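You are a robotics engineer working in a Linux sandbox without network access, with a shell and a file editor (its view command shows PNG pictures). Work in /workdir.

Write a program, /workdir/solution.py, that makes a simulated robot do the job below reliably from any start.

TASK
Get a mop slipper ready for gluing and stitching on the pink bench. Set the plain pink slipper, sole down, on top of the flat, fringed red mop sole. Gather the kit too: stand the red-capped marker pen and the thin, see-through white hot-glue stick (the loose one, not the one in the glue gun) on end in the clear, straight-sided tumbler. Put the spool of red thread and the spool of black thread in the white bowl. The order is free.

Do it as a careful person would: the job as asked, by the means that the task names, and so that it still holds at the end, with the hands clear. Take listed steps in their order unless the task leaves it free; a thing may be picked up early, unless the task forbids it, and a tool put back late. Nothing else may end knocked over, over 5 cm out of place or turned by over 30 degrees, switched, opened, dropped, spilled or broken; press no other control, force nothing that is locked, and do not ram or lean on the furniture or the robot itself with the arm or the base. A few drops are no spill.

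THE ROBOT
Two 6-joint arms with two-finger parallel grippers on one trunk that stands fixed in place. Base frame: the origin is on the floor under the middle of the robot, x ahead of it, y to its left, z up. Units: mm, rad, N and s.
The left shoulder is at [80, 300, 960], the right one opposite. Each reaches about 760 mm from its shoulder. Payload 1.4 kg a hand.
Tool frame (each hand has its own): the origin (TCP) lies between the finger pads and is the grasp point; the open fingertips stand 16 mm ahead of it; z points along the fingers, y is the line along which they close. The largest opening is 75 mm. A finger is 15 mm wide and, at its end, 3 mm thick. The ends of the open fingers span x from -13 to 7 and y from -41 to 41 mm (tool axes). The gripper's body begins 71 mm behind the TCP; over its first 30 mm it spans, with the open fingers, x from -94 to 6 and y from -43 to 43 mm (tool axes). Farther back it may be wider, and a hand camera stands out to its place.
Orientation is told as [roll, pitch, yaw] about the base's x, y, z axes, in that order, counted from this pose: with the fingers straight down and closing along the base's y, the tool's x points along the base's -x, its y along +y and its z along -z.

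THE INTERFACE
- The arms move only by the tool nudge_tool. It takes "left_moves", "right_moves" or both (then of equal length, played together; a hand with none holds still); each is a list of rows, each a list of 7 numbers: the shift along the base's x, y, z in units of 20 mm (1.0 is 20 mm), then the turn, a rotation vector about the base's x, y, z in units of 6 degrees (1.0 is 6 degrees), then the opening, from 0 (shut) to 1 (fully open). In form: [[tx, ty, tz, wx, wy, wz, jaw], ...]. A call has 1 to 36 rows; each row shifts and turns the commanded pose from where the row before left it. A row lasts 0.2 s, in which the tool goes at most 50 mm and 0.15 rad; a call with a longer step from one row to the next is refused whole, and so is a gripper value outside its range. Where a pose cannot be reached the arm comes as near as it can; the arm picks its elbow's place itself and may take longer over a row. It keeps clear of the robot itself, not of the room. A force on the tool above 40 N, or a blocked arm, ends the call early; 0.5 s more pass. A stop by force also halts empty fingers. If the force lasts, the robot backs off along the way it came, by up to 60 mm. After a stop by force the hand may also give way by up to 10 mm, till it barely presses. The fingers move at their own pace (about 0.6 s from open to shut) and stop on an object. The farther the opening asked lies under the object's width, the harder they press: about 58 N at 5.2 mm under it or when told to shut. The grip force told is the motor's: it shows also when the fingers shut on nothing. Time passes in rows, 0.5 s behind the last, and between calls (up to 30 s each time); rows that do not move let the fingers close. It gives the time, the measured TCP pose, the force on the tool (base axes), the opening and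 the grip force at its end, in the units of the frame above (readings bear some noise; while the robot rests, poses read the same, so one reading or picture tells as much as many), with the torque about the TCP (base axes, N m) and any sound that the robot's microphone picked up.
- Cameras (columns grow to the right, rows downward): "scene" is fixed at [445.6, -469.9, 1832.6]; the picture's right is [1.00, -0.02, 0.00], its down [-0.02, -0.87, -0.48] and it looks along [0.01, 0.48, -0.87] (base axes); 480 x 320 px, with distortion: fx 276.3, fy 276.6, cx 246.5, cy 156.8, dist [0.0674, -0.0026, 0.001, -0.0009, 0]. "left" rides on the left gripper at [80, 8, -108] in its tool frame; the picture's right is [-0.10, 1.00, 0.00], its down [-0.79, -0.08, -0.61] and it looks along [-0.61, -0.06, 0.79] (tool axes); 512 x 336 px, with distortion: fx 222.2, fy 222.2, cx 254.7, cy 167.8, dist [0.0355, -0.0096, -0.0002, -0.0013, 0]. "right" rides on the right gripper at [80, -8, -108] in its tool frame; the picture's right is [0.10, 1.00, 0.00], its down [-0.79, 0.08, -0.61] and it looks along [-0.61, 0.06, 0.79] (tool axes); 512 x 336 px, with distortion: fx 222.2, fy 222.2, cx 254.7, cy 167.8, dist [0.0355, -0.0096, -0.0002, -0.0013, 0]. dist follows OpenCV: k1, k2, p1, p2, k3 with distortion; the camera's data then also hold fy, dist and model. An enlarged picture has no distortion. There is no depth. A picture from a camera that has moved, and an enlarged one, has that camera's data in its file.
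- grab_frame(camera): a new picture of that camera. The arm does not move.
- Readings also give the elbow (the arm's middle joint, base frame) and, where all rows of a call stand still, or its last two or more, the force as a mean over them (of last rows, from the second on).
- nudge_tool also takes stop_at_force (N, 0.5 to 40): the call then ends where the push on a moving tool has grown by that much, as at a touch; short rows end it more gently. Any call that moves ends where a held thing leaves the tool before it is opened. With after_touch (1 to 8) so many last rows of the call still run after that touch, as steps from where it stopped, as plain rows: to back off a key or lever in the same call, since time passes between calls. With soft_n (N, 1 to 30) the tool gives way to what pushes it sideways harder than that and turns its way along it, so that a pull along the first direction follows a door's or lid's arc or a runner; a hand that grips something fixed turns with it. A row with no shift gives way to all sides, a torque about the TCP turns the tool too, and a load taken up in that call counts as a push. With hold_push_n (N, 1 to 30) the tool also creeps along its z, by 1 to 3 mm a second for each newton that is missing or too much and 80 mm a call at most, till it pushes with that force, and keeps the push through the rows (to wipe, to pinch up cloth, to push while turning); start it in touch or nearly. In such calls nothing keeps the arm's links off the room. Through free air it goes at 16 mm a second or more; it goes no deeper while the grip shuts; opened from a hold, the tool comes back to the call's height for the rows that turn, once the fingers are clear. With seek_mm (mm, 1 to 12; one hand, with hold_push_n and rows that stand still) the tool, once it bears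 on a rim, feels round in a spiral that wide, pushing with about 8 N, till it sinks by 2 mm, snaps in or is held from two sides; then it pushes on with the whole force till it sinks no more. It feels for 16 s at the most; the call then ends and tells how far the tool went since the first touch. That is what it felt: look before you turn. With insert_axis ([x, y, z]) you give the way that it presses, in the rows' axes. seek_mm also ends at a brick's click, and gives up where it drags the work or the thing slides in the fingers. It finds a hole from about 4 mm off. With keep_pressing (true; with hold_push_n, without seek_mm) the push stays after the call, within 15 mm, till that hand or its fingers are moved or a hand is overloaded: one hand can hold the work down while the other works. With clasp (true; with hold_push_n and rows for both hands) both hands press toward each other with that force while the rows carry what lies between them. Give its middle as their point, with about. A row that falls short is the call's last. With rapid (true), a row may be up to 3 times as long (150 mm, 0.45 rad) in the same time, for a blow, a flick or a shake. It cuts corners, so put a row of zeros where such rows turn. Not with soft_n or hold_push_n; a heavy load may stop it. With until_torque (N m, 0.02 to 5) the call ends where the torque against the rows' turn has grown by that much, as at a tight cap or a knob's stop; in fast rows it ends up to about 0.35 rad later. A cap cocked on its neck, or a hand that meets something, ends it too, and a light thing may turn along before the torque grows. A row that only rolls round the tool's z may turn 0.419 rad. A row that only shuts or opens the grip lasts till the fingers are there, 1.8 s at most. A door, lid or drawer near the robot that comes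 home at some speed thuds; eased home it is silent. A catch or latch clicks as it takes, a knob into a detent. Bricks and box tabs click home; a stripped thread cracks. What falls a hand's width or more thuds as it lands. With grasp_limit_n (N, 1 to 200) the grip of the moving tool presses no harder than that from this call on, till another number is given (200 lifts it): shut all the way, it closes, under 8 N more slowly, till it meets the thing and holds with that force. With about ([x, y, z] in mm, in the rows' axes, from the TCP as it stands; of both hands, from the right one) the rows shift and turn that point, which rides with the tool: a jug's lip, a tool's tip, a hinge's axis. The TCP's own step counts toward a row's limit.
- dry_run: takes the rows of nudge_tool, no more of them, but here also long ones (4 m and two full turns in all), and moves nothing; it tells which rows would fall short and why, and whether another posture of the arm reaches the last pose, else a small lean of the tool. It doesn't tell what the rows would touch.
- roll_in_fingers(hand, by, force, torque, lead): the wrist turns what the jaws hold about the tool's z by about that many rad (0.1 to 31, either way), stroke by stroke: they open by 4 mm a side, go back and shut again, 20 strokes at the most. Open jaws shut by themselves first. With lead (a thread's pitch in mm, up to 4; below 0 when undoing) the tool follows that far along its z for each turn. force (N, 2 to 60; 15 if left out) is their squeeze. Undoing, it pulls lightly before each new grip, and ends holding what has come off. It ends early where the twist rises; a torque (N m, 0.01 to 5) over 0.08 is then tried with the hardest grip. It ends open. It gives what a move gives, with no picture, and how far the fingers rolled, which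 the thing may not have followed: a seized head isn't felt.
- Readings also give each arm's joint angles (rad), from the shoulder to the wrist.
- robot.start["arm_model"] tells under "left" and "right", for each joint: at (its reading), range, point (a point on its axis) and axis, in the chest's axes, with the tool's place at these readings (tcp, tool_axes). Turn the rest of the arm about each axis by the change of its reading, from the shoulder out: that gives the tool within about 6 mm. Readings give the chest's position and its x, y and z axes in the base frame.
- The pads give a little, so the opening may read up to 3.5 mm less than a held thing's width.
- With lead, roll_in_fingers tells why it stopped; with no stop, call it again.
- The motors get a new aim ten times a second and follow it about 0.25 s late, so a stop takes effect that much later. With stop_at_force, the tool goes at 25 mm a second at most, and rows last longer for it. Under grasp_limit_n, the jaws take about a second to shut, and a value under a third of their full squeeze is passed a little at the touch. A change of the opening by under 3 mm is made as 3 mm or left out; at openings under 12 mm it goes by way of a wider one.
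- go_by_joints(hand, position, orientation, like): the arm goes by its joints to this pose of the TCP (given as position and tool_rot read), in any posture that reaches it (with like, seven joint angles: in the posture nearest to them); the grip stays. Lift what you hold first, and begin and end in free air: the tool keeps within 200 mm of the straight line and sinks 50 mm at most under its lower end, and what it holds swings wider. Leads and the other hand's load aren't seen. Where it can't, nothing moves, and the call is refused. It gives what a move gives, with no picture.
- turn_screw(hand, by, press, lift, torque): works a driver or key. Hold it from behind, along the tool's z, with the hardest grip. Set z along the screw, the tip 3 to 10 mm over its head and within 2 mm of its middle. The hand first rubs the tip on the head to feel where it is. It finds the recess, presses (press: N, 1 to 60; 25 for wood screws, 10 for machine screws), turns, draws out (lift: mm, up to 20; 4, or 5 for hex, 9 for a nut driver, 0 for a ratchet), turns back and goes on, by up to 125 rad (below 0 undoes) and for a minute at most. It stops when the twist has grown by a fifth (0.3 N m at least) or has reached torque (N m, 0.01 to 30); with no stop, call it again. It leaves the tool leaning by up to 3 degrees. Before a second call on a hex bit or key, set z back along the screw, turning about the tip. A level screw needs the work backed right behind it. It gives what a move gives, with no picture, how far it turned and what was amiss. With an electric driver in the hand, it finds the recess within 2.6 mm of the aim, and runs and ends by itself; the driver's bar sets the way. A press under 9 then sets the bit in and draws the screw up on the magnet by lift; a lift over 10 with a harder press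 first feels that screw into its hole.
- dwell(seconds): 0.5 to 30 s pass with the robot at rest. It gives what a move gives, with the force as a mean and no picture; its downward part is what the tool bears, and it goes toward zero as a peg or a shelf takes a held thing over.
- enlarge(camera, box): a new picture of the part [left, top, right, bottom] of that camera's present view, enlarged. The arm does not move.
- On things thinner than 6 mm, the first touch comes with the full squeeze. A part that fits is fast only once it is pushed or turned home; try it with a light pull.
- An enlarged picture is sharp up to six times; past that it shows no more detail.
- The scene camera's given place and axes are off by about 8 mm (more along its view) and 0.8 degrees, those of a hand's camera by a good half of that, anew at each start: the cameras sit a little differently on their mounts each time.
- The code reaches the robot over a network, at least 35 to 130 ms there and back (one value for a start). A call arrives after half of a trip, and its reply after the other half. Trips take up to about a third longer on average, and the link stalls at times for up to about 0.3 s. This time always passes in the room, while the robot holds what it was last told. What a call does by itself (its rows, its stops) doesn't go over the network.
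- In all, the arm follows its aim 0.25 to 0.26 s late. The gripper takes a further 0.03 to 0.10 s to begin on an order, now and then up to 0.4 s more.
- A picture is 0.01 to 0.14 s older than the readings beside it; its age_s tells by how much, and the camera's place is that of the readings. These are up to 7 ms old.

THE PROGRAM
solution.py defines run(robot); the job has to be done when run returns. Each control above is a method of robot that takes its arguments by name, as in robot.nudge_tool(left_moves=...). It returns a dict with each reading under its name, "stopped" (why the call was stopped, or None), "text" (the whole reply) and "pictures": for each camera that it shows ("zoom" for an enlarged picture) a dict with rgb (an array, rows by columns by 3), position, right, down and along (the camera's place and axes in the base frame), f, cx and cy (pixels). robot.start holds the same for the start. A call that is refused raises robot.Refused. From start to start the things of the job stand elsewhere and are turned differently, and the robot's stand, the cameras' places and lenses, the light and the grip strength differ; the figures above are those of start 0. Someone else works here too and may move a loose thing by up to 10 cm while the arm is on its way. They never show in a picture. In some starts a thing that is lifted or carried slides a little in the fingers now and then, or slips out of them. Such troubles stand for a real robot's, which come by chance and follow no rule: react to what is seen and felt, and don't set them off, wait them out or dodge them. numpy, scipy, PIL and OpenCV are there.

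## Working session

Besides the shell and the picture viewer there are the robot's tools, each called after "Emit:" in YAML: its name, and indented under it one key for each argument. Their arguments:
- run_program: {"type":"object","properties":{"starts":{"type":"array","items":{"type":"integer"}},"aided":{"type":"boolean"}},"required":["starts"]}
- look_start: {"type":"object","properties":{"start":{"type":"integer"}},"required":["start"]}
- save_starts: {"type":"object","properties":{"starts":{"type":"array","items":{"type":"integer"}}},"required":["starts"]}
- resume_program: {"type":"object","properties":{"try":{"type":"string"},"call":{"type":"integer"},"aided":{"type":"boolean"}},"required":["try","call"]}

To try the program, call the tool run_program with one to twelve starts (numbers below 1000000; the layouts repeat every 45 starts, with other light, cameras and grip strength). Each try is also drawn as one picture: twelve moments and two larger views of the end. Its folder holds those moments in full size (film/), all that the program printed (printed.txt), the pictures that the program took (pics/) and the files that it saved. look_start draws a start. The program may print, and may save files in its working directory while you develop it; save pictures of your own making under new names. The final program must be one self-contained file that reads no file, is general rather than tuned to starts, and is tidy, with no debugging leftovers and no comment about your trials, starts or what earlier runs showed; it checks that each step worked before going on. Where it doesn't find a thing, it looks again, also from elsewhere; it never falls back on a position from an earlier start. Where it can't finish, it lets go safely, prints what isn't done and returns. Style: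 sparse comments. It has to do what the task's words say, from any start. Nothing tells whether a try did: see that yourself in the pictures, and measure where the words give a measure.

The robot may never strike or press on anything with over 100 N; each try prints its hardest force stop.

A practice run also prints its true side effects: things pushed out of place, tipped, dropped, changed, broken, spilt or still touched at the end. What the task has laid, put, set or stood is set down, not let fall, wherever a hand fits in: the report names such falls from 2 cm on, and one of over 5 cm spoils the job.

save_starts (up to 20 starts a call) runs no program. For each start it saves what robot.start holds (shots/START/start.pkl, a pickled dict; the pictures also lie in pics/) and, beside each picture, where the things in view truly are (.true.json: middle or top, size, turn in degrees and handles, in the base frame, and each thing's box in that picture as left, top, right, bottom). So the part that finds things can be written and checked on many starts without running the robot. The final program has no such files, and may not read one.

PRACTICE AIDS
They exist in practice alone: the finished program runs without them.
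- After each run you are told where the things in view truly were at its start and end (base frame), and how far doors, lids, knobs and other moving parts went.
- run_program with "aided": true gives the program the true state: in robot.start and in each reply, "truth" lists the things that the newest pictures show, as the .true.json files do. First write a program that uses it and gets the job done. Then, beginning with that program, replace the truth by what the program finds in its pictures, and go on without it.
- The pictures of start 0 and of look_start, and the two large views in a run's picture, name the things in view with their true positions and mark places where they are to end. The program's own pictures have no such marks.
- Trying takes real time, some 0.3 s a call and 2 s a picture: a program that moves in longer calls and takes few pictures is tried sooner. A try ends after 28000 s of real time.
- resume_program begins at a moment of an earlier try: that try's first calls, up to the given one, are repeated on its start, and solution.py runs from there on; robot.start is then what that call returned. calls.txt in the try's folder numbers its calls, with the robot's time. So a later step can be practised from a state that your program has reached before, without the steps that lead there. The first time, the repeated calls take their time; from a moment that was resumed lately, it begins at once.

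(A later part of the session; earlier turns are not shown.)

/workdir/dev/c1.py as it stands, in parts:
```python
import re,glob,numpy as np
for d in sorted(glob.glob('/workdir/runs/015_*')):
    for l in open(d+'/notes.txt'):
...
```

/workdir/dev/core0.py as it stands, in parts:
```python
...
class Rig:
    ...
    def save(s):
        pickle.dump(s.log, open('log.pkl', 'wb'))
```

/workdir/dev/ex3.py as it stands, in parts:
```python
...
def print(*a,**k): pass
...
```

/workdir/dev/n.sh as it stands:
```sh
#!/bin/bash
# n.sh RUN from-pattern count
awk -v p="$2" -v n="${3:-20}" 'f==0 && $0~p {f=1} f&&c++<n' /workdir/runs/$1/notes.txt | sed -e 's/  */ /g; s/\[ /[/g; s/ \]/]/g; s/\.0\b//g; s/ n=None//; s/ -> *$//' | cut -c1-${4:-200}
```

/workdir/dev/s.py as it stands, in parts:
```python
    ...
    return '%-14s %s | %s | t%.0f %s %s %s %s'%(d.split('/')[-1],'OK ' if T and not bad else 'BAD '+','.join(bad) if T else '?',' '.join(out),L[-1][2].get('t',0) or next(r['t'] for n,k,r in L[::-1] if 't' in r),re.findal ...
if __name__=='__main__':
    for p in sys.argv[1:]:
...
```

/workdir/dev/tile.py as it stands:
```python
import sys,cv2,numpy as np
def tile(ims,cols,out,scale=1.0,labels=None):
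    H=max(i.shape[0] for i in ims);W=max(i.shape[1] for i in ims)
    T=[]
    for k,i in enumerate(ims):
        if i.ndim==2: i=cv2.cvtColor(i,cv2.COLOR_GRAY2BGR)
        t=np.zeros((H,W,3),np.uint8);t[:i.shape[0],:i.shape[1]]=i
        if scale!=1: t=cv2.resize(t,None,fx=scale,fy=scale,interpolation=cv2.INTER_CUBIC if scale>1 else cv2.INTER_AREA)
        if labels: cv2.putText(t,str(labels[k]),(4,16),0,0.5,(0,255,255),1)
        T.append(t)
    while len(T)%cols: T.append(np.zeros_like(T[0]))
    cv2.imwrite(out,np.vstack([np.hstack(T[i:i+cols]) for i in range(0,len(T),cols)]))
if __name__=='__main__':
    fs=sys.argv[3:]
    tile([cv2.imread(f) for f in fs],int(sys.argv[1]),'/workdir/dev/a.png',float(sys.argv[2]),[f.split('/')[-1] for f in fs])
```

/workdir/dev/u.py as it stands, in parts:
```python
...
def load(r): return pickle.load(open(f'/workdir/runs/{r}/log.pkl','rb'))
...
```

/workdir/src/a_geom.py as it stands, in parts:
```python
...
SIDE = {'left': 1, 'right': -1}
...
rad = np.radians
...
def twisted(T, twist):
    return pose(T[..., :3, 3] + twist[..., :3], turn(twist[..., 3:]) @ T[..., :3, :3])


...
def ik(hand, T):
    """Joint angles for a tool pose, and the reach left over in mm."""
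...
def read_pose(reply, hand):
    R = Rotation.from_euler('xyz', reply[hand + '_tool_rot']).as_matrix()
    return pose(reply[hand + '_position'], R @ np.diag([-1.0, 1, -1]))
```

```bash
cd /workdir && dev/n.sh 015_start13 '^14[0-9] ' 32 220; cat > dev/c2.py <<'E'
from u import *
def tr(r,a,b):
    L=load(r)
    for i in range(a,b):
        n,k,rep=L[i]
        if n!='nudge_tool': print(i,n);continue
        h='left' if 'left_moves' in k else 'right'
        m=np.array(k[h+'_moves'])
        print(i,h[0],len(m),'cmd',m[:,:3].sum(0)*20,m[:,3:6].sum(0)*6,'pos',np.array(rep[h+'_position']),'q',np.degrees(rep[h+'_joint angles']),'F',rep[h+'_ft_force'])
tr(sys.argv[1],int(sys.argv[2]),int(sys.argv[3]))
E
cd dev; python3 c2.py 015_start15 80 88;  python3 c2.py 015_start20 80 87; python3 c2.py 015_start22 123 137
```

```text
142 go [[636.9 -163.5 862.9]] -> err [-0.3 -0.4 -0.5] F [-6.8, -0.8, -0.8] gap 63.8 n=2 
144 fuse [right] -> black:[0.43,1.00] 
144 fuse [scene] -> bowl:[1.00,0.51] black:[0.76,0.23] glue :[0.79,0.48] 
144 search [black spool,140] -> [0.61,S,[644.5 -164.9 800.]] 
144 fuse [right] -> black:[0.70,1.00] 
144 fuse [scene] -> bowl:[1.00,0.51] glue :[0.79,0.48] 
144 look [right,black spool]
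144 last_look [right,black spool,Move(c0.5 p[636.9 -163.5 839.5] pitch30 gap64)] -> [643.1 -164.9 839.5] 
149 go [[643.1 -164.9 862.9]] -> err [-0.2 0.1 2.5] F [-1.8, 0.1, -1.6] gap 63.8 n=1.2 
150 go [[643.1 -164.9 839.5],7] -> err [-0.2 -1.2 -0.5] F [1.1, 0, 1.1] gap 63.8 n=2 
151 set_jaw [0] -> gap 26.9 at [642.8 -167. 838.6]
152 go [[642.8 -167. 883.6],10] -> err [-0.1 -0.7 1.] F [-6.5, -1.9, -0.9] gap 26.9 TRUE [635, -169, 868] foot 846 tilt 0 yaw -73 d=[-10.3 -1.3 0.5]
152 take [right,black spool,False]
153 travel [right,[533.4 9.5 911.1]] -> err [-1.5 0.4 -6.] gap 26.9 TRUE [529, 8, 887] foot 864 tilt 3 yaw -46 d=[-4.1 -2.6 -0.9]
155 fuse [right] -> mop s:[0.51,0.32] bowl:[1.00,0.56] slipp:[0.98,0.48] red s:[-0.01,1.00] 
155 fuse [scene] -> bowl:[1.00,0.74] red s:[0.92,0.25] 
155 search [red spool,140] -> [0.36,S,[437.9 221.3 800.]] 
155 look [right,bowl]
156 go [[533.3 9.6 911.1]] -> err [-0.7 -0.2 -1.6] F [2, 1.9, -1.6] gap 26.9 n=2 TRUE [532, 7, 891] foot 869 tilt 2 yaw -46 d=[-2. -3.3 -1.3]
156 approach [right,bowl,f,66] -> Move(c0.1 p[533.3 9.6 845.1] pitch28 gap38) 
161 go [[533.3 9.6 857.1],12] -> err [23.5 16.3 16.4] F [-0.1, 0.9, 19.2] gap 26.9 n=1.5 TRUE [556, 22, 870] foot 844 tilt 23 yaw -47 d=[-3.8 -5.9 13.4]
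163 fuse [right] -> mop s:[-0.62,0.35] bowl:[0.00,0.47] slipp:[-0.07,0.32] 
163 fuse [scene] -> bowl:[1.00,0.54] 
163 search [bowl,140] -> [0.48,S,[520.3 1.5 800.]] 
163 look [right,bowl]
163 last_look [right,bowl,Move(c0.1 p[533.3 9.6 845.1] pitch28 gap38)] -> [533.3 9.8 845.1] 
168 go [[533.3 9.8 845.1],5] -> err [-18.6 -14. -13.7] F [-4.5, -2.2, -1.4] gap 26.9 n=3 TRUE [503, -17, 833] foot 816 tilt 87 yaw -55 d=[-12. -12.8 18.8]
169 set_jaw [38] -> gap 37.8 at [520.5 -1.2 833.]
170 go [[520.5 -1.2 898.],12] -> err [-63.1 -40.3 -33.5] F [-5.1, -4.1, -3.4] gap 37.8 
170 let_go [right,38,bowl]
170 set_down [right,black spool,False]
170 deliver [right,black spool,False]
80 enlarge
81 grab_frame
82 r 3 cmd [17.41 -0.09 -5.81] [ 1.45 -1.93  0.21] pos [562.1  -1.5 908.4] q [30.71 61.19  0.   31.   56.89 90.7   2.58] F [0.6, 0.6, 0.9]
83 r 2 cmd [-4.29 -4.15  6.92] [-0.25  0.41 -0.46] pos [558.3  -6.3 902.9] q [30.48 60.79  0.   32.72 57.12 90.7   2.69] F [4.7, 3.0, -0.2]
84 r 3 cmd [-0.95  7.   10.28] [ 0.43 -1.29  0.25] pos [559.9  -1.9 922.2] q [30.83 61.02  0.   28.42 59.47 90.81  2.69] F [-1.5, -1.2, -0.6]
85 r 3 cmd [-0.81  0.25 -9.76] [-0.27  0.34 -0.03] pos [556.8  -2.5 900.7] q [31.   59.99  0.   34.89 55.29 90.81  2.69] F [8.8, 5.6, 0.7]
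86 r 3 cmd [ 2.15 -0.83  1.04] [-0.08  0.14 -0.23] pos [557.1  -2.8 901.7] q [30.88 60.1   0.   34.49 55.58 90.99  2.81] F [-0.5, -0.4, -2.4]
87 r 7 cmd [  2.38   1.45 -42.17] [-1.16  2.74  0.09] pos [563.2   0.3 878.6] q [30.88 66.29  0.   27.22 57.93 90.99  2.98] F [0.5, 0.1, 0.8]
80 grab_frame
81 r 2 cmd [-0.44 -0.9   0.55] [-0.41  0.39  0.34] pos [ 664.9 -113.2  852.8] q [ 24.98  72.08   0.    29.91  41.08 129.89  37.87] F [-3.4, -1.7, 1.1]
82 r 2 cmd [-1.76  5.18  4.96] [ 0.09 -0.53  0.64] pos [ 661.2 -112.5  840.7] q [ 25.21  72.02   0.    32.49  39.48 129.77  37.59] F [0.2, 0.2, -1.2]
83 r 3 cmd [ 2.76  2.45 17.75] [ 0.62 -1.86 -0.6 ] pos [ 662.4 -110.3  859.1] q [ 25.32  69.9    0.    33.17  39.42 130.12  37.7 ] F [4.4, 1.9, -0.6]
84 r 2 cmd [ 0.11  0.78 -9.04] [0.01 0.64 0.07] pos [ 663.7 -109.5  859.5] q [ 25.38  69.9    0.    33.29  38.9  130.12  37.7 ] F [3.1, 1.7, -0.1]
85 r 2 cmd [-0.81  0.35 -6.42] [-0.05  0.79  0.06] pos [ 664.9 -108.7  860.7] q [ 25.38  70.99   0.    30.83  40.39 130.12  37.82] F [-5.8, -3.1, 1.0]
86 r 8 cmd [ -0.65  -1.51 -26.63] [-0.02  0.23 -0.13] pos [ 663.8 -108.9  830.9] q [ 25.32  72.02   0.    35.18  35.81 129.77  38.22] F [6.9, 2.7, 0.8]
123 r 2 cmd [0.95 0.83 6.12] [ 0.12 -0.67  0.05] pos [625.4 -32.  928.8] q [24.98 60.91  0.   31.8  45.49 89.32  3.21] F [0.4, -0.3, -0.4]
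124 r 9 cmd [ -2.35   0.65 -70.27] [-1.95  5.58 -0.21] pos [626.9 -31.7 876.3] q [24.98 66.92  0.   30.42 44.58 89.61  3.32] F [-1.2, -0.4, 0.7]
125 r 2 cmd [ 0.91  2.84 -5.41] [0.61 0.11 0.21] pos [628.1 -29.2 868.4] q [24.98 68.53  0.   28.88 44.69 89.21  3.38] F [-7.8, -2.5, -0.1]
126 r 2 cmd [-0.34 -1.05 10.14] [-0.03 -0.66 -0.23] pos [627.2 -30.1 868.6] q [24.98 68.41  0.   28.88 44.98 89.38  3.5 ] F [2.4, 0.8, -0.4]
127 r 2 cmd [-1.52 -0.23  1.43] [-0.1   0.06  0.26] pos [626.9 -30.7 868.6] q [24.98 67.49  0.   30.71 44.   89.32  3.5 ] F [8.0, 3.1, 0.7]
128 r 2 cmd [-0.21  0.18  2.37] [-0.22 -0.02  0.45] pos [625.1 -31.3 876. ] q [24.98 67.38  0.   29.22 45.78 89.32  3.21] F [-7.2, -2.0, -1.2]
129 enlarge
130 grab_frame
131 r 7 cmd [  0.78   1.59 -16.58] [ 0.41  0.   -0.3 ] pos [628.4 -29.8 863.4] q [24.98 66.92  0.   33.29 41.42 89.32  3.32] F [5.5, 2.6, 1.9]
132 r 3 cmd [-2.04 -0.91 -5.  ] [-0.32  0.53 -0.21] pos [627.5 -30.7 862.9] q [24.98 65.72  0.   35.92 39.82 89.32  3.38] F [3.8, 1.1, 2.0]
133 r 3 cmd [-1.   -0.48 -4.65] [-0.48  0.79 -0.16] pos [627.5 -29.5 862.7] q [25.1  66.41  0.   34.38 40.79 89.5   3.61] F [-7.1, -4.0, 0.1]
134 r 3 cmd [-1.93 -0.27 -5.03] [-0.54  0.62  0.66] pos [627.8 -29.1 862.6] q [25.1  66.98  0.   33.29 41.42 89.38  3.5 ] F [-3.9, -2.7, 1.9]
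135 r 3 cmd [-1.91  0.63 -7.57] [0.   0.44 0.34] pos [628.6 -28.2 861.6] q [25.1  66.81  0.   33.98 40.62 89.32  3.5 ] F [-7.3, -2.9, 2.8]
136 r 2 cmd [0. 0. 0.] [0. 0. 0.] pos [624.2 -30.5 849.1] q [25.1  67.32  0.   35.12 40.62 89.32  3.5 ] F [-5.4, -2.1, 0.0]
```

```bash
cd /workdir/dev && cat > c3.py <<'E'
from u import *
def tr(r,a,b,hand='right'):
    L=load(r); C=read_pose(L[0][2],hand)
    out=[]
    for i in range(1,len(L)):
        n,k,rep=L[i]
        if n!='nudge_tool' or hand+'_moves' not in k: continue
        m=np.array(k[hand+'_moves'])
        for row in m: C=twisted(C,row[:6]*np.repeat([20,rad(6)],3))
        qa,sp=ik(hand,C); qr=ik(hand,read_pose(rep,hand))[0]; qj=np.array(rep[hand+'_joint angles'])
        out.append(np.degrees(qa-qr))
        if a<=i<b: print(i,len(m),'aim-read',np.degrees(qa-qr),'el %.1f/%.1f'%(np.degrees(qr[2]),np.degrees(qj[3])),'spare %.1f'%sp,'dpos',C[:3,3]-read_pose(rep,hand)[:3,3],rep['stopped'] or '')
    return np.array(out)
if __name__=='__main__': tr(sys.argv[1],int(sys.argv[2]),int(sys.argv[3]),*sys.argv[4:])
E
python3 c3.py 015_start15 0 130; python3 - <<'E'
import pickle
L=pickle.load(open('/workdir/runs/015_start15/log.pkl','rb'))
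print(L[84][2]['text'])
E
```

```text
3 7 aim-read [-0.15 -0.89 -0.28  0.03 -0.01 -0.26] el 83.3/96.9 spare 129.5 dpos [ 1.05 -0.9   4.98] 
4 8 aim-read [-0.43 -0.92  0.78 -0.16 -0.47 -0.2 ] el 102.2/115.8 spare 194.5 dpos [-2.88 -0.12 -0.47] 
21 12 aim-read [ 0.32  0.41 -0.31 -0.46 -0.04  0.08] el 72.9/86.4 spare 100.0 dpos [ 3.05  2.62 -0.75] 
23 10 aim-read [ 0.16  0.14  0.1  -0.73 -0.12  0.27] el 65.7/79.2 spare 82.8 dpos [ 2.11  2.34 -0.56] 
25 14 aim-read [-0.06 -0.88  0.41 -0.36  0.44 -0.15] el 68.7/82.3 spare 91.2 dpos [-0.83 -1.73  4.7 ] 
27 16 aim-read [ 0.35 -0.29  0.41 -0.34 -0.16  0.55] el 102.1/115.8 spare 193.0 dpos [-0.4   1.96 -0.98] 
61 2 aim-read [-0.09 -0.23  0.41 -0.28 -0.27  0.33] el 102.1/115.8 spare 193.0 dpos [-0.6   0.76 -1.08] 
62 23 aim-read [ 0.06  0.74 -0.26  0.11  0.06  0.03] el 37.7/50.8 spare 27.3 dpos [-0.29  0.34 -5.3 ] 
65 3 aim-read [-0.17  0.4  -0.46  0.55  0.17 -0.38] el 35.6/48.7 spare 24.1 dpos [-0.52 -2.41 -1.6 ] 
66 2 aim-read [-0.34 -1.04  0.72 -0.41 -0.17 -0.23] el 34.4/47.8 spare 24.0 dpos [ 0.28 -2.8   5.78] 
67 7 aim-read [-0.22  0.44  0.27 -0.22 -0.2   0.05] el 45.9/59.4 spare 41.3 dpos [-0.88 -1.57 -5.08] 
68 2 aim-read [-0.01  0.53 -0.16 -0.14  0.26 -0.42] el 45.2/58.5 spare 39.3 dpos [ 0.6  -1.13 -3.74] 
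71 2 aim-read [ 0.31  0.42  0.91 -0.74  0.33 -0.15] el 45.2/58.5 spare 41.1 dpos [-2.17  1.47 -7.83] 
72 2 aim-read [ 0.32  0.38  0.46 -0.47  0.23  0.13] el 45.9/59.3 spare 41.7 dpos [-1.28  2.26 -5.35] 
73 2 aim-read [ 0.17  0.25  0.17 -0.25 -0.05 -0.21] el 45.1/58.5 spare 39.7 dpos [-0.42  1.49 -2.88] 
74 2 aim-read [-0.21  0.08  0.72 -0.87 -0.06 -0.14] el 45.4/58.7 spare 41.3 dpos [ 0.41 -1.83 -3.73] 
75 2 aim-read [-0.1  -0.17  0.2  -0.32  0.33  0.1 ] el 46.1/59.5 spare 41.6 dpos [ 0.99 -1.7   0.8 ] 
76 6 aim-read [ 0.1   0.42  0.89 -0.94  0.17  0.11] el 48.8/62.4 spare 47.8 dpos [-1.51  0.27 -7.53] 
77 2 aim-read [ 0.16  0.41  0.9  -0.94  0.25  0.17] el 48.8/62.4 spare 47.8 dpos [-1.61  0.67 -7.53] 
78 8 aim-read [ 0.12 -1.23 -0.18 -0.03  0.25  0.12] el 41.1/54.5 spare 32.5 dpos [ 2.38  0.82 11.92] 
79 17 aim-read [ 0.11  1.12 -0.41 -0.06  0.18  0.11] el 20.9/33.7 spare 8.2 dpos [ 0.25  0.9  -8.37] 
82 3 aim-read [-0.32  0.33  0.12 -0.37 -0.3  -0.22] el 18.2/31.0 spare 6.6 dpos [ 1.96 -1.79 -3.38] 
83 2 aim-read [-0.16 -0.84 -0.19  0.17  0.06  0.03] el 19.8/32.7 spare 7.6 dpos [ 1.47 -1.14  9.04] 
84 3 aim-read [ 0.26 -1.59  3.23 -2.11  0.37  0.36] el 15.5/28.4 spare 6.9 dpos [-1.08  1.46  0.02] 
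85 3 aim-read [ 0.22 -0.95 -0.43  0.02  0.4   0.34] el 22.0/34.9 spare 9.1 dpos [ 1.22  2.31 11.76] 
86 3 aim-read [ 0.05  0.6  -3.5   1.81  0.27  0.34] el 22.1/34.5 spare 6.7 dpos [ 3.07  1.77 11.79] 
87 7 aim-read [ 0.    0.37  0.79 -0.67 -0.09  0.19] el 15.2/27.2 spare 5.0 dpos [-0.65  0.12 -7.27] 
88 4 aim-read [-0.07  0.21  0.38 -0.23 -0.22 -0.26] el 18.7/31.2 spare 7.1 dpos [-0.59 -0.68 -3.89] 
89 2 aim-read [-0.11 -0.03  0.15 -0.23  0.22 -0.18] el 17.6/30.1 spare 6.2 dpos [ 1.32 -1.36 -0.29] 
92 5 aim-read [-0.03 -1.12  0.85 -0.91 -0.    0.39] el 22.3/35.1 spare 10.5 dpos [2.2  1.27 7.32] 
93 2 aim-read [-0.03 -1.19  0.87 -0.91  0.03  0.44] el 22.2/35.1 spare 10.5 dpos [2.3  1.27 7.92] 
94 10 aim-read [ 0.01 -0.93  0.34 -0.2  -0.08  0.14] el 18.0/30.3 spare 6.6 dpos [0.06 0.6  7.41] 
95 25 aim-read [-0.3  -0.55  0.35  0.5  -0.06 -0.08] el 101.9/115.5 spare 192.0 dpos [-3.74 -0.74  0.6 ] 
97 2 aim-read [-0.18 -0.56  0.39  0.29 -0.06 -0.01] el 101.8/115.5 spare 192.0 dpos [-3.04 -0.34  0.3 ] 
98 29 aim-read [ 0.06  1.03 -0.53  0.27 -0.17  0.24] el 25.2/38.0 spare 11.9 dpos [-0.51  1.3  -8.44] 
101 3 aim-read [-0.11  0.6   0.09  0.   -0.12 -0.47] el 24.1/37.1 spare 11.5 dpos [-0.69 -1.53 -7.21] 
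102 2 aim-read [-0.19 -0.8  -0.12  0.01  0.1  -0.35] el 25.6/38.6 spare 12.7 dpos [ 1.74 -2.27  9.62] 
103 2 aim-read [-0.19 -1.12  0.32 -0.27 -0.37 -0.15] el 24.3/37.3 spare 11.9 dpos [ 1.3  -0.85 10.78] 
104 2 aim-read [-0.18 -1.57  1.54 -1.34 -0.39  0.08] el 24.0/37.2 spare 12.8 dpos [ 1.48 -0.5   9.9 ] 
105 6 aim-read [-0.09  0.71  0.93 -0.62  0.02  0.39] el 33.5/46.6 spare 23.1 dpos [ -2.42  -1.41 -12.62] 
106 2 aim-read [ 0.05  0.48  0.23 -0.51  0.13  0.16] el 33.1/46.3 spare 21.6 dpos [-0.12  0.28 -5.57] 
107 2 aim-read [ 0.23 -0.06  0.08 -0.2  -0.05 -0.27] el 33.1/46.4 spare 21.5 dpos [-0.21  2.54  0.55] 
108 2 aim-read [ 0.2  -0.47 -0.27  0.32  0.3  -0.29] el 33.3/46.4 spare 21.3 dpos [0.37 1.38 6.4 ] 
111 2 aim-read [ 0.14 -1.03  0.21 -0.04  0.39 -0.24] el 32.7/46.0 spare 21.1 dpos [ 0.88  0.51 10.09] 
112 8 aim-read [ 0.03  1.01 -0.27  0.11  0.25  0.06] el 37.6/50.7 spare 27.2 dpos [-1.46 -0.71 -9.46] 
113 2 aim-read [-0.12  0.78 -0.54  0.19 -0.09  0.2 ] el 36.8/49.9 spare 25.6 dpos [ 0.08 -1.   -5.38] 
114 3 aim-read [-0.19 -0.32 -0.51 -0.04 -0.27 -0.26] el 36.4/49.6 spare 25.0 dpos [ 3.32 -0.73  7.15] 
115 2 aim-read [-0.14 -0.91  0.35 -0.76 -0.02 -0.33] el 35.6/49.1 spare 25.2 dpos [ 3.29 -0.91  9.63] 
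116 2 aim-read [-0.03 -0.68  0.29 -0.02  0.17 -0.38] el 37.1/50.4 spare 27.2 dpos [ 0.54 -1.05  5.6 ] 
117 2 aim-read [-0.01 -0.61 -0.09 -0.02  0.12 -0.26] el 37.4/50.5 spare 27.2 dpos [ 1.84 -0.15  7.4 ] 
118 8 aim-read [-0.01 -0.99 -0.67  0.15  0.1  -0.29] el 32.4/45.4 spare 19.7 dpos [ 3.38  0.3  15.18] 
119 25 aim-read [ 0.14 -0.67  0.33 -0.73 -0.27 -0.33] el 37.5/50.9 spare 27.9 dpos [1.12 2.59 5.56] 
122 2 aim-read [ 0.16 -0.63 -0.19 -0.05  0.32 -0.43] el 38.8/52.3 spare 29.1 dpos [1.4  1.03 6.82] 
123 8 aim-read [ 0.06  1.15 -0.45 -0.06  0.31 -0.37] el 48.6/62.0 spare 45.0 dpos [ 0.63 -0.25 -8.31] 
124 2 aim-read [-0.18  0.73 -0.6  -0.    0.29 -0.07] el 47.8/61.2 spare 43.2 dpos [ 2.59 -1.7  -3.66] 
125 2 aim-read [-0.07 -0.79 -0.1  -0.29  0.24  0.31] el 47.9/61.4 spare 44.2 dpos [3.29 0.05 8.26] 
126 2 aim-read [ 0.25 -0.86 -0.3   0.12  0.06  0.17] el 48.5/61.9 spare 45.0 dpos [1.11 3.01 9.52] 
127 2 aim-read [ 0.31 -0.84 -0.33 -0.37  0.02 -0.07] el 47.6/61.0 spare 43.2 dpos [ 2.59  4.32 10.34] 
t: 145.8
left_position: [233.2, 297.8, 973.1]
left_tool_rot: [-0.028, 0.016, 0.009]
left_ft_force: [2.2, 0.5, 0.8]
left_moment: [-0.04, -0.05, -0.01]
left_finger_gap: 75.0
left_finger_force: 0.1
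left_joint angles: [-0.012, -0.195, 0.0, 2.032, 1.321, 1.543, -0.003]
left_elbow: [29.3, 300.0, 1219.0]
right_position: [559.9, -1.9, 922.2]
right_tool_rot: [0.014, -0.543, 0.484]
right_ft_force: [-1.5, -1.2, -0.6]
right_moment: [-0.02, -0.02, 0.03]
right_finger_gap: 26.7
right_finger_force: 26.3
right_joint angles: [0.538, 1.065, 0.0, 0.496, 1.038, 1.585, 0.047]
right_elbow: [275.0, -170.9, 1088.2]
right joints allow a turn about the tool's z of: [1.92, -2.094]
chest position: [0.0, 0.0, 960.1]
chest axes: [[1.0, 0.0, 0.0], [0.0, 1.0, 0.0], [0.0, 0.0, 1.0]]
```

```bash
cd /workdir/dev && cat > c4.py <<'E'
from u import *
import glob
rows=[]
for d in sorted(glob.glob('/workdir/runs/015_*')):
  L=load(d.split('/')[-1])
  for hand in SIDE:
    C=read_pose(L[0][2],hand); pa=pr=ik(hand,C)[0]; ok=True
    for i in range(1,len(L)):
        n,k,rep=L[i]
        if n!='nudge_tool' or hand+'_moves' not in k: continue
        m=np.array(k[hand+'_moves']); ms=99
        for row in m: C=twisted(C,row[:6]*np.repeat([20,rad(6)],3)); ms=min(ms,ik(hand,C)[1])
        qa,sp=ik(hand,C); qr,sr=ik(hand,read_pose(rep,hand))
        if rep['stopped'] or ms<1: break
        rows.append((d.split('start')[-1],i,len(m),np.degrees(qa),np.degrees(qr),np.degrees(qa-pa),np.degrees(qr-pr),sp,sr,np.abs(m[:,:6]).sum()==0))
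        pa,pr=qa,qr
el=np.array([r[3][2] for r in rows]);dv=np.array([r[3]-r[4] for r in rows])
for a,b in ((0,15),(15,20),(20,25),(25,30),(30,40),(40,60),(60,120)):
    k=(el>=a)&(el<b);print(a,b,k.sum(),dv[k].mean(0),dv[k].std(0),np.abs(dv[k]).max(0))
for r in rows:
    if abs(r[3][2]-r[4][2])>1.8: print(r[0],r[1],r[2],'el %.1f'%r[3][2],'dev',(r[3]-r[4])[1:4],'aimstep',r[5][1:4],'readstep',r[6][1:4],'%.1f %.1f'%r[7:9],'ZERO'*r[9])
E
python3 c4.py | head -90
```

```text
0 15 31 [-0.14 -0.19  0.74 -0.18  0.08 -0.04] [0.16 1.18 2.03 1.13 0.3  0.29] [0.41 2.79 4.47 2.84 0.81 0.62]
15 20 113 [-0.02  0.   -0.06 -0.05 -0.03  0.01] [0.18 1.04 1.65 1.   0.28 0.25] [0.44 2.47 4.12 2.54 0.71 0.61]
20 25 172 [ 0.    0.1  -0.21  0.   -0.02  0.  ] [0.16 0.9  1.01 0.61 0.24 0.24] [0.43 2.18 3.09 1.68 0.61 0.58]
25 30 155 [-0.01 -0.26  0.05 -0.23 -0.03  0.05] [0.17 0.93 0.94 0.68 0.28 0.26] [0.48 1.95 3.79 2.41 0.81 0.9 ]
30 40 312 [-0.01 -0.02 -0.   -0.11 -0.02 -0.01] [0.18 0.84 0.75 0.64 0.26 0.24] [0.53 1.68 2.43 2.01 0.78 0.71]
40 60 296 [ 0.    0.31  0.09  0.13  0.01 -0.02] [0.18 1.2  0.94 1.81 0.37 0.27] [ 0.51  8.11  6.28 16.53  1.5   1.02]
60 120 594 [-0.02  0.01  0.17 -0.2  -0.01 -0.01] [0.23 0.67 0.45 0.47 0.27 0.28] [0.76 2.09 1.37 1.69 1.01 0.94]Traceback (most recent call last):
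  File "/workdir/dev/c4.py", line 21, in <module>
    if abs(r[3][2]-r[4][2])>1.8: print(r[0],r[1],r[2],'el %.1f'%r[3][2],'dev',(r[3]-r[4])[1:4],'aimstep',r[5][1:4],'readstep',r[6][1:4],'%.1f %.1f'%r[7:9],'ZERO'*r[9])
                                                                                                                                                           ~~~~~~^~~~~
TypeError: can't multiply sequence by non-int of type 'numpy.bool'
```

```bash
cd /workdir/dev && sed -i "s/'ZERO'\*r\[9\]/'ZERO'*int(r[9])/" c4.py && python3 c4.py | tail -n +8 | head -70
```

```text
13 70 6 el 58.0 dev [-1.38  1.97 -1.41] aimstep [-19.3   31.85 -10.22] readstep [-17.97  31.22  -9.57] 64.6 60.4 
13 157 6 el 44.9 dev [3.95 2.32 6.73] aimstep [2.26 0.64 3.9 ] readstep [0.2  0.04 0.4 ] 39.1 35.2 
13 158 6 el 44.9 dev [6.06 3.29 9.44] aimstep [2.77 0.03 3.55] readstep [ 0.66 -0.93  0.84] 39.1 33.6 
13 159 6 el 45.3 dev [ 7.53  4.72 12.8 ] aimstep [2.59 0.4  2.7 ] readstep [ 1.13 -1.03 -0.67] 39.8 32.0 
13 160 6 el 47.0 dev [ 8.11  6.28 16.53] aimstep [1.17 1.7  2.76] readstep [ 0.59  0.14 -0.96] 42.8 32.2 
13 163 14 el 48.7 dev [ 7.17  5.59 12.38] aimstep [3.11 1.65 1.67] readstep [4.06 2.34 5.82] 45.8 36.0 
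13 164 11 el 54.1 dev [ 4.43  3.7  10.99] aimstep [-7.16  5.45 -3.91] readstep [-4.43  7.34 -2.52] 56.4 49.1 
13 165 14 el 51.9 dev [2.05 2.55 4.34] aimstep [-2.5  -2.24 -0.92] readstep [-0.12 -1.09  5.73] 51.9 47.0 
13 249 26 el 26.2 dev [-0.72  2.08 -1.34] aimstep [ 18.86 -11.29  -9.72] readstep [ 19.65 -12.95  -9.44] 13.4 11.4 
13 253 2 el 25.6 dev [-1.71  3.79 -2.41] aimstep [-0.12 -0.59  1.08] readstep [ 0.73 -4.    3.03] 12.8 9.3 
13 254 2 el 28.4 dev [-1.69  2.12 -2.09] aimstep [-0.51  2.84 -1.68] readstep [-0.53  4.51 -1.99] 15.8 13.5 
14 118 2 el 17.5 dev [-1.8   2.86 -1.67] aimstep [-0.48  1.42 -1.1 ] readstep [ 0.37 -0.66  0.28] 6.0 4.2 
14 123 2 el 26.5 dev [-1.79  1.84 -1.49] aimstep [-0.84  0.36 -0.47] readstep [-0.38  0.03 -0.35] 13.8 12.0 
14 145 6 el 31.8 dev [ 0.54  1.94 -1.81] aimstep [ 0.37  4.03 -3.27] readstep [ 0.47  2.26 -2.21] 19.8 17.5 
14 146 2 el 31.8 dev [ 0.25  2.43 -2.01] aimstep [0. 0. 0.] readstep [ 0.29 -0.5   0.2 ] 19.8 16.9 ZERO
15 84 3 el 18.8 dev [-1.59  3.23 -2.11] aimstep [-0.54 -0.87  0.1 ] readstep [ 0.21 -4.3   2.38] 6.9 4.7 
15 86 3 el 18.6 dev [ 0.6  -3.5   1.81] aimstep [ 1.43 -3.04  1.77] readstep [-0.12  0.03 -0.02] 6.7 9.5 
17 46 12 el 15.8 dev [-1.12  2.56 -1.96] aimstep [ 20.47 -39.6   17.2 ] readstep [ 20.63 -43.1   19.32] 4.9 3.4 
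17 89 8 el 21.6 dev [ 0.94 -1.83  0.92] aimstep [  0.44 -12.16  11.41] readstep [ 0.1  -9.85  9.95] 9.1 10.7 
17 173 2 el 16.2 dev [-0.09  2.04 -1.42] aimstep [ 0.35  0.7  -0.96] readstep [ 1.54 -2.09  0.62] 5.1 3.9 
19 28 25 el 23.7 dev [ 1.74 -2.27  1.16] aimstep [ 69.47 -78.07 -30.15] readstep [ 67.41 -75.48 -31.49] 11.0 13.2 
19 31 2 el 21.0 dev [ 1.6  -2.58  1.46] aimstep [ 1.15 -2.77  1.5 ] readstep [ 1.28 -2.46  1.21] 8.6 10.8 
19 107 2 el 19.2 dev [ 1.77 -2.43  1.25] aimstep [ 1.47 -1.92  0.96] readstep [ 1.08 -1.04  0.65] 7.2 9.1 
19 142 8 el 23.3 dev [ 1.42 -1.86  0.84] aimstep [ 7.61 -0.08 -3.49] readstep [ 5.59  1.34 -3.83] 10.6 12.4 
20 41 2 el 27.1 dev [-1.75  2.08 -1.48] aimstep [-0.09  0.57 -0.45] readstep [-0.05  0.13 -0.21] 14.4 12.3 
20 48 2 el 37.2 dev [ 0.47  2.27 -1.25] aimstep [-0.27  0.75 -0.72] readstep [-0.07  0.27 -0.39] 27.0 23.8 
20 61 10 el 17.7 dev [-1.4   4.08 -2.34] aimstep [  0.79 -14.46  12.35] readstep [  1.41 -18.23  14.18] 6.1 3.6 
20 78 2 el 16.9 dev [ 1.58 -2.16  1.34] aimstep [ 1.25 -1.89  0.92] readstep [ 1.09 -1.35  0.37] 5.6 7.1 
20 83 3 el 17.5 dev [ 0.39 -2.62  1.26] aimstep [-0.94 -1.33  0.75] readstep [-2.28  1.08 -0.37] 6.0 7.9 
20 84 2 el 16.1 dev [ 1.96 -4.12  2.32] aimstep [ 1.53 -1.35  0.49] readstep [-0.03  0.15 -0.57] 5.1 8.0 
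20 85 2 el 14.3 dev [ 2.12 -3.09  1.82] aimstep [ 1.41 -1.78  1.21] readstep [ 1.25 -2.81  1.71] 4.0 5.9 
21 76 2 el 23.6 dev [-1.83  2.12 -1.19] aimstep [-2.22  1.9  -1.42] readstep [ 0.1  -0.15 -0.31] 10.9 9.0 
21 179 2 el 19.1 dev [ 1.27 -2.    1.25] aimstep [ 0.74 -0.67  0.3 ] readstep [ 0.42  0.71 -0.56] 7.1 8.7 
22 76 3 el 11.5 dev [-1.46  2.55 -1.09] aimstep [-0.59  0.26  0.02] readstep [ 0.05 -1.48  1.08] 2.6 1.6 
22 79 2 el 8.7 dev [-0.55  1.91 -1.04] aimstep [0. 0. 0.] readstep [ 0.54 -0.64  0.83] 1.5 0.9 ZERO
22 84 2 el 24.8 dev [-1.32  2.13 -1.55] aimstep [-1.98  2.47 -2.17] readstep [-0.22  0.38 -0.83] 12.0 10.1 
22 125 2 el 18.6 dev [-0.63  2.18 -1.21] aimstep [ 0.67 -0.   -0.83] readstep [ 1.41 -1.02 -0.24] 6.8 5.3 
22 126 2 el 19.6 dev [-1.96  2.89 -1.42] aimstep [-1.51  0.92  0.01] readstep [-0.18  0.2   0.22] 7.5 5.5 
22 127 2 el 20.4 dev [-1.84  2.23 -0.65] aimstep [-0.61  0.81 -0.11] readstep [-0.72  1.48 -0.87] 8.1 6.5 
22 128 2 el 19.2 dev [-1.44  2.66 -1.64] aimstep [ 0.29 -1.14  0.94] readstep [-0.12 -1.57  1.93] 7.3 5.4 
22 131 7 el 23.4 dev [-1.33  3.09 -1.61] aimstep [-0.18  4.2  -4.2 ] readstep [-0.28  3.77 -4.24] 10.8 8.1 
22 135 3 el 23.4 dev [0.87 2.11 0.19] aimstep [ 0.05  1.46 -1.11] readstep [-0.29  0.99 -1.1 ] 10.7 8.9 
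23 47 8 el 18.0 dev [ 1.44 -2.83  1.52] aimstep [  2.07 -14.9   12.21] readstep [  1.65 -11.78  11.23] 6.3 8.5 
23 53 5 el 19.6 dev [ 1.12 -1.93  0.84] aimstep [ 7.84 -6.73  4.18] readstep [ 5.07 -4.42  2.48] 7.6 9.1 
23 63 25 el 27.0 dev [ 1.93 -2.43  1.61] aimstep [ 68.72 -75.07 -22.83] readstep [ 66.47 -72.42 -24.53] 14.3 16.9 
23 89 2 el 30.5 dev [-0.01 -2.04  1.25] aimstep [ 0.62 -1.5   1.13] readstep [ 0.11 -0.28  0.32] 18.2 20.7 
23 146 2 el 23.1 dev [ 1.38 -2.07  1.17] aimstep [ 1.6  -1.36  1.15] readstep [ 0.38 -0.91  0.9 ] 10.4 12.4 
24 135 2 el 22.2 dev [ 0.88 -2.08  1.01] aimstep [ 0.92 -1.14 -0.28] readstep [ 0.9   0.56 -1.15] 9.7 11.6 
24 175 25 el 22.4 dev [ 1.81 -2.36  0.76] aimstep [ 73.78 -81.36  -7.92] readstep [ 72.26 -78.93  -9.14] 9.8 12.0 
24 178 2 el 20.1 dev [ 1.86 -2.44  1.17] aimstep [ 1.39 -2.34  1.69] readstep [ 1.33 -2.26  1.28] 7.9 9.9 
24 180 2 el 34.5 dev [-0.04 -2.04  1.09] aimstep [-0.78 -0.96  0.82] readstep [-0.4  -0.12  0.24] 23.2 26.1 
39 187 4 el 12.5 dev [-0.99  3.33 -1.7 ] aimstep [ 0.69 -0.17  0.61] readstep [ 2.6  -3.8   2.45] 3.1 1.7 
39 190 2 el 13.0 dev [-1.13  3.3  -1.4 ] aimstep [0. 0. 0.] readstep [ 0.08 -2.44  1.84] 3.3 1.9 ZERO
39 191 2 el 13.0 dev [-0.92  1.91 -0.33] aimstep [0. 0. 0.] readstep [-0.22  1.39 -1.07] 3.3 2.4 ZERO
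39 192 8 el 12.1 dev [-2.2   3.29 -1.95] aimstep [-6.01 -0.89  5.46] readstep [-4.73 -2.27  7.08] 2.9 1.5 
39 199 2 el 13.9 dev [-0.46  1.83 -0.42] aimstep [ 0.36 -0.6   1.01] readstep [ 0.76 -1.58  1.3 ] 3.8 2.9 
39 200 2 el 15.0 dev [-1.93  2.75 -1.33] aimstep [-1.45  1.05 -0.61] readstep [0.02 0.14 0.3 ] 4.4 2.9 
39 201 8 el 15.8 dev [-0.42  2.31 -2.54] aimstep [ 6.78  0.84 -7.39] readstep [ 5.27  1.28 -6.18] 4.9 3.6 
39 202 2 el 16.6 dev [-0.28  2.38 -1.69] aimstep [-0.02  0.79 -1.28] readstep [-0.16  0.72 -2.13] 5.4 4.0 
39 203 2 el 16.9 dev [-0.22  2.49 -0.81] aimstep [0.03 0.34 1.05] readstep [-0.03  0.22  0.18] 5.6 4.1 
39 204 2 el 17.0 dev [-0.86  3.3  -1.95] aimstep [0.05 0.04 0.67] readstep [ 0.69 -0.77  1.81] 5.6 3.7 
39 208 3 el 16.5 dev [-1.62  2.1  -1.58] aimstep [-0.01 -1.11  0.68] readstep [ 0.21 -1.42  0.86] 5.3 4.1 
39 209 2 el 16.5 dev [-1.95  2.94 -2.03] aimstep [-0.15  0.   -0.84] readstep [ 0.18 -0.83 -0.38] 5.4 3.6 
39 211 2 el 16.1 dev [-0.69  1.99 -1.06] aimstep [ 1.32 -1.36  1.29] readstep [ 0.6  -1.89  1.83] 5.1 3.9 
39 212 2 el 17.1 dev [-1.09  2.38 -1.65] aimstep [-0.76  1.02 -0.93] readstep [-0.36  0.63 -0.34] 5.8 4.3 
39 214 3 el 14.6 dev [-0.41  2.59 -1.36] aimstep [ 0.69 -0.52  0.87] readstep [ 1.24 -1.61  0.78] 4.2 2.8 
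39 215 2 el 14.6 dev [-0.42  2.59  1.05] aimstep [0. 0. 0.] readstep [ 0.01 -0.   -2.42] 4.2 2.8 ZERO
39 216 2 el 14.6 dev [-0.54  2.68 -0.14] aimstep [0. 0. 0.] readstep [ 0.12 -0.09  1.2 ] 4.2 2.8 ZERO
39 217 8 el 16.2 dev [-2.25  2.11 -1.08] aimstep [-7.85  1.6   4.54] readstep [-6.14  2.17  5.47] 5.1 3.9 
39 222 35 el 15.9 dev [-0.44  2.12 -1.29] aimstep [ 90.41 -86.62 -79.62] readstep [ 90.38 -88.19 -78.16] 5.0 3.7 
```

```bash
cd /workdir/dev && cat > c5.py <<'E'
from u import *
import glob
FR=rad([.19,.52,.42,.36,.3,.28])
allr=[]
for d in sorted(glob.glob('/workdir/runs/015_*')):
  L=load(d.split('/')[-1])
  for hand in SIDE:
    C=read_pose(L[0][2],hand); pa=pr=ik(hand,C)[0]; res=[]
    for i in range(1,len(L)):
        n,k,rep=L[i]
        if n!='nudge_tool' or hand+'_moves' not in k: continue
        m=np.array(k[hand+'_moves']); ms=99
        for row in m: C=twisted(C,row[:6]*np.repeat([20,rad(6)],3)); ms=min(ms,ik(hand,C)[1])
        qa,sp=ik(hand,C); R=read_pose(rep,hand); qr,sr=ik(hand,R)
        if rep['stopped'] or ms<1: break
        F=np.array(rep[hand+'_ft_force'])
        res.append(np.r_[i,len(m),sp-sr,np.degrees(qa[2]),np.degrees(qa-qr),np.degrees(qr-pr),F,rep[hand+'_moment'],np.abs(m[:,:6]).sum()==0])
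        pa,pr=qa,qr
    res=np.array(res)
    if len(res)>30:
        k=(res[:,3]<30)&(np.abs(res[:,2])<6)
        s=res[k,2]
        print(d.split('start')[-1],hand,len(res),k.sum(),'span mean %.2f std %.2f lag1 %.2f'%(s.mean(),s.std(),np.corrcoef(s[1:],s[:-1])[0,1]) if k.sum()>5 else '', 'dev mean',res[np.abs(res[:,5])<3,4:10].mean(0))
        allr.append(res)
A=np.vstack(allr);np.save('c5.npy',A)
z=A[A[:,-1]==1]
for a,b in ((0,20),(20,30),(30,50),(50,130)):
    k=(z[:,3]>=a)&(z[:,3]<b);print('zero moves',a,b,k.sum(),np.sqrt((z[k,10:16]**2).mean(0)))
E
python3 c5.py; python3 c3.py 015_start39 183 220 left
```

```text
13 left 41 11 span mean 0.04 std 0.76 lag1 0.51 dev mean [-0.03 -0.    0.29 -0.24 -0.13 -0.09]
13 right 115 18 span mean 0.60 std 1.22 lag1 0.23 dev mean [ 0.03 -0.05  0.37 -0.33 -0.01  0.08]
14 left 39 6 span mean -0.22 std 0.58 lag1 0.12 dev mean [-0.16 -0.19  0.18 -0.15 -0.19 -0.  ]
14 right 90 33 span mean 0.29 std 0.75 lag1 0.28 dev mean [-0.04 -0.01  0.32 -0.44 -0.1  -0.09]
15 right 109 19 span mean 0.04 std 0.99 lag1 -0.05 dev mean [ 0.03 -0.07  0.14 -0.28  0.09  0.03]
17 left 35 12 span mean 0.11 std 0.75 lag1 0.38 dev mean [-0.07  0.05  0.12 -0.19 -0.09 -0.12]
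17 right 110 32 span mean -0.36 std 0.91 lag1 0.18 dev mean [ 0.07  0.18  0.   -0.2   0.04  0.06]
19 left 33 11 span mean -0.66 std 0.96 lag1 0.39 dev mean [-0.    0.14 -0.18  0.01 -0.02 -0.03]
19 right 114 36 span mean -0.16 std 0.75 lag1 0.34 dev mean [ 0.02 -0.1   0.05 -0.11 -0.06  0.05]
20 left 33 18 span mean 0.35 std 1.07 lag1 0.71 dev mean [-0.03 -0.27  0.58 -0.56  0.08  0.03]
20 right 105 32 span mean -0.36 std 0.93 lag1 0.54 dev mean [ 0.04  0.27 -0.21 -0.08  0.06 -0.08]
21 left 33 3  dev mean [-0.03  0.04 -0.06 -0.02 -0.09  0.01]
21 right 105 22 span mean -0.45 std 0.82 lag1 0.10 dev mean [-0.03  0.07 -0.05 -0.14 -0.07  0.07]
22 right 110 42 span mean 0.66 std 0.86 lag1 0.65 dev mean [-0.09 -0.29  0.54 -0.29  0.02 -0.13]
23 left 31 18 span mean -0.20 std 0.86 lag1 0.18 dev mean [-0.12  0.05 -0.15  0.05 -0.24 -0.16]
23 right 102 15 span mean -0.73 std 0.95 lag1 0.41 dev mean [-0.07 -0.1  -0.15  0.04  0.02 -0.05]
24 right 119 16 span mean -0.52 std 1.00 lag1 0.69 dev mean [-0.01  0.21 -0.45  0.08  0.   -0.01]
39 left 79 47 span mean 0.66 std 0.79 lag1 0.71 dev mean [-0.   -0.4   0.8  -0.43 -0.    0.02]
39 right 87 29 span mean -0.30 std 0.81 lag1 0.53 dev mean [ 0.01  0.01 -0.11  0.01 -0.04  0.12]
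7 right 73 26 span mean -1.37 std 0.52 lag1 0.01 dev mean [-0.08  0.4  -0.87  0.47 -0.14  0.02]
zero moves 0 20 5 [0.08 0.27 1.29 1.58 0.21 0.17]
zero moves 20 30 11 [0.08 0.3  0.63 0.66 0.1  0.11]
zero moves 30 50 48 [0.08 0.21 0.43 0.5  0.16 0.18]
zero moves 50 130 97 [0.11 0.13 0.23 0.28 0.18 0.13]
183 2 aim-read [-0.22 -1.04  0.15  0.12  0.23  0.37] el 14.9/28.2 spare 4.5 dpos [-0.02 -3.79 11.97] 
184 2 aim-read [-0.25 -0.85 -0.09 -0.21  0.32  0.39] el 14.6/27.6 spare 4.1 dpos [ 0.29 -4.64 12.81] 
185 2 aim-read [-0.15 -0.04 -0.18 -0.07  0.33  0.38] el 14.3/27.6 spare 3.9 dpos [-0.55 -2.92  2.48] 
186 5 aim-read [-0.08  0.91 -0.29  0.14  0.1   0.31] el 13.0/25.9 spare 3.2 dpos [-1.72 -0.66 -9.75] 
187 4 aim-read [ 0.17 -0.99  3.33 -1.7  -0.12  0.12] el 9.2/22.6 spare 3.1 dpos [-1.53  3.54 -8.05] 
188 2 aim-read [ 0.13 -0.82  1.35  1.02  0.13 -0.26] el 14.6/27.9 spare 5.0 dpos [-2.34  2.44 -4.87] 
189 3 aim-read [ 0.1  -1.05  0.85  0.45  0.08 -0.32] el 12.2/25.4 spare 3.3 dpos [-0.1   1.13  4.53] 
190 2 aim-read [ 0.04 -1.13  3.3  -1.4   0.08 -0.33] el 9.7/22.8 spare 3.3 dpos [-2.6   1.33 -7.47] 
191 2 aim-read [ 0.05 -0.92  1.91 -0.33  0.04 -0.4 ] el 11.1/24.4 spare 3.3 dpos [-1.7   1.13 -2.97] 
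192 8 aim-read [ 0.   -2.2   3.29 -1.95  0.   -0.11] el 8.8/22.6 spare 2.9 dpos [-0.35  0.16  8.7 ] 
193 36 aim-read [ 0.19 -0.86  0.43  0.47 -0.43 -0.26] el 102.1/115.8 spare 193.2 dpos [-4.05  1.61  1.13] 
195 2 aim-read [ 0.33 -0.64  0.33  0.35 -0.04  0.05] el 102.2/115.9 spare 193.2 dpos [-3.05  1.11  0.83] 
196 35 aim-read [-0.2  -0.07  0.85 -0.12  0.11 -0.04] el 13.7/26.9 spare 4.1 dpos [-2.35 -2.24 -5.77] 
199 2 aim-read [-0.29 -0.46  1.83 -0.42  0.05 -0.02] el 12.1/25.2 spare 3.8 dpos [-3.59 -2.73 -7.73] 
200 2 aim-read [-0.23 -1.93  2.75 -1.33  0.    0.24] el 12.2/25.3 spare 4.4 dpos [-2.15 -2.23  7.26] 
201 8 aim-read [ 0.03 -0.42  2.31 -2.54  0.18 -0.29] el 13.5/27.0 spare 4.9 dpos [-0.67 -0.04 -3.79] 
202 2 aim-read [ 0.15 -0.28  2.38 -1.69  0.09 -0.35] el 14.2/27.5 spare 5.4 dpos [-1.55  2.52 -9.67] 
203 2 aim-read [ 0.2  -0.22  2.49 -0.81 -0.07 -0.16] el 14.4/27.6 spare 5.6 dpos [ -2.71   4.34 -14.79] 
204 2 aim-read [ 0.23 -0.86  3.3  -1.95  0.14  0.24] el 13.7/26.8 spare 5.6 dpos [-1.65  3.74 -8.45] 
205 2 aim-read [ 0.23 -1.4   1.78 -1.39  0.05 -0.27] el 15.8/29.2 spare 6.1 dpos [1.66 2.36 8.64] 
208 3 aim-read [ 0.21 -1.62  2.1  -1.58 -0.08 -0.02] el 14.4/27.7 spare 5.3 dpos [1.76 2.53 9.71] 
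209 2 aim-read [ 0.15 -1.95  2.94 -2.03  0.27  0.11] el 13.6/27.2 spare 5.4 dpos [0.49 1.1  8.94] 
210 2 aim-read [ 0.13 -1.41  1.46 -0.53  0.36 -0.12] el 16.0/29.5 spare 6.0 dpos [0.26 0.53 8.1 ] 
211 2 aim-read [ 0.01 -0.69  1.99 -1.06  0.19  0.22] el 14.1/27.6 spare 5.1 dpos [-1.59  0.34 -3.31] 
212 2 aim-read [-0.02 -1.09  2.38 -1.65 -0.09  0.32] el 14.8/27.9 spare 5.8 dpos [-0.77  0.47  1.07] 
213 4 aim-read [-0.06  0.14  1.5  -1.46 -0.12  0.08] el 13.6/26.8 spare 4.5 dpos [-1.65  0.31 -8.47] 
214 3 aim-read [-0.16 -0.41  2.59 -1.36  0.12 -0.25] el 12.0/25.8 spare 4.2 dpos [ -3.98  -0.98 -10.95] 
215 2 aim-read [-0.16 -0.42  2.59  1.05  0.39 -0.62] el 12.0/25.2 spare 4.2 dpos [ -7.58  -0.38 -20.85] 
216 2 aim-read [-0.18 -0.54  2.68 -0.14  0.21 -0.55] el 11.9/25.3 spare 4.2 dpos [ -5.88  -0.78 -15.15] 
217 8 aim-read [-0.15 -2.25  2.11 -1.08 -0.06 -0.18] el 14.0/27.6 spare 5.1 dpos [-0.61 -1.78 15.58] 
218 19 aim-read [ 0.36 -1.35  1.3   0.03 -0.18 -0.33] el 50.5/63.8 spare 51.8 dpos [-3.73  5.21  4.12] 
219 18 aim-read [ 0.62 -0.44  0.51  0.3  -0.08  0.17] el 102.0/115.7 spare 193.0 dpos [-3.59  2.22 -0.43] 
```

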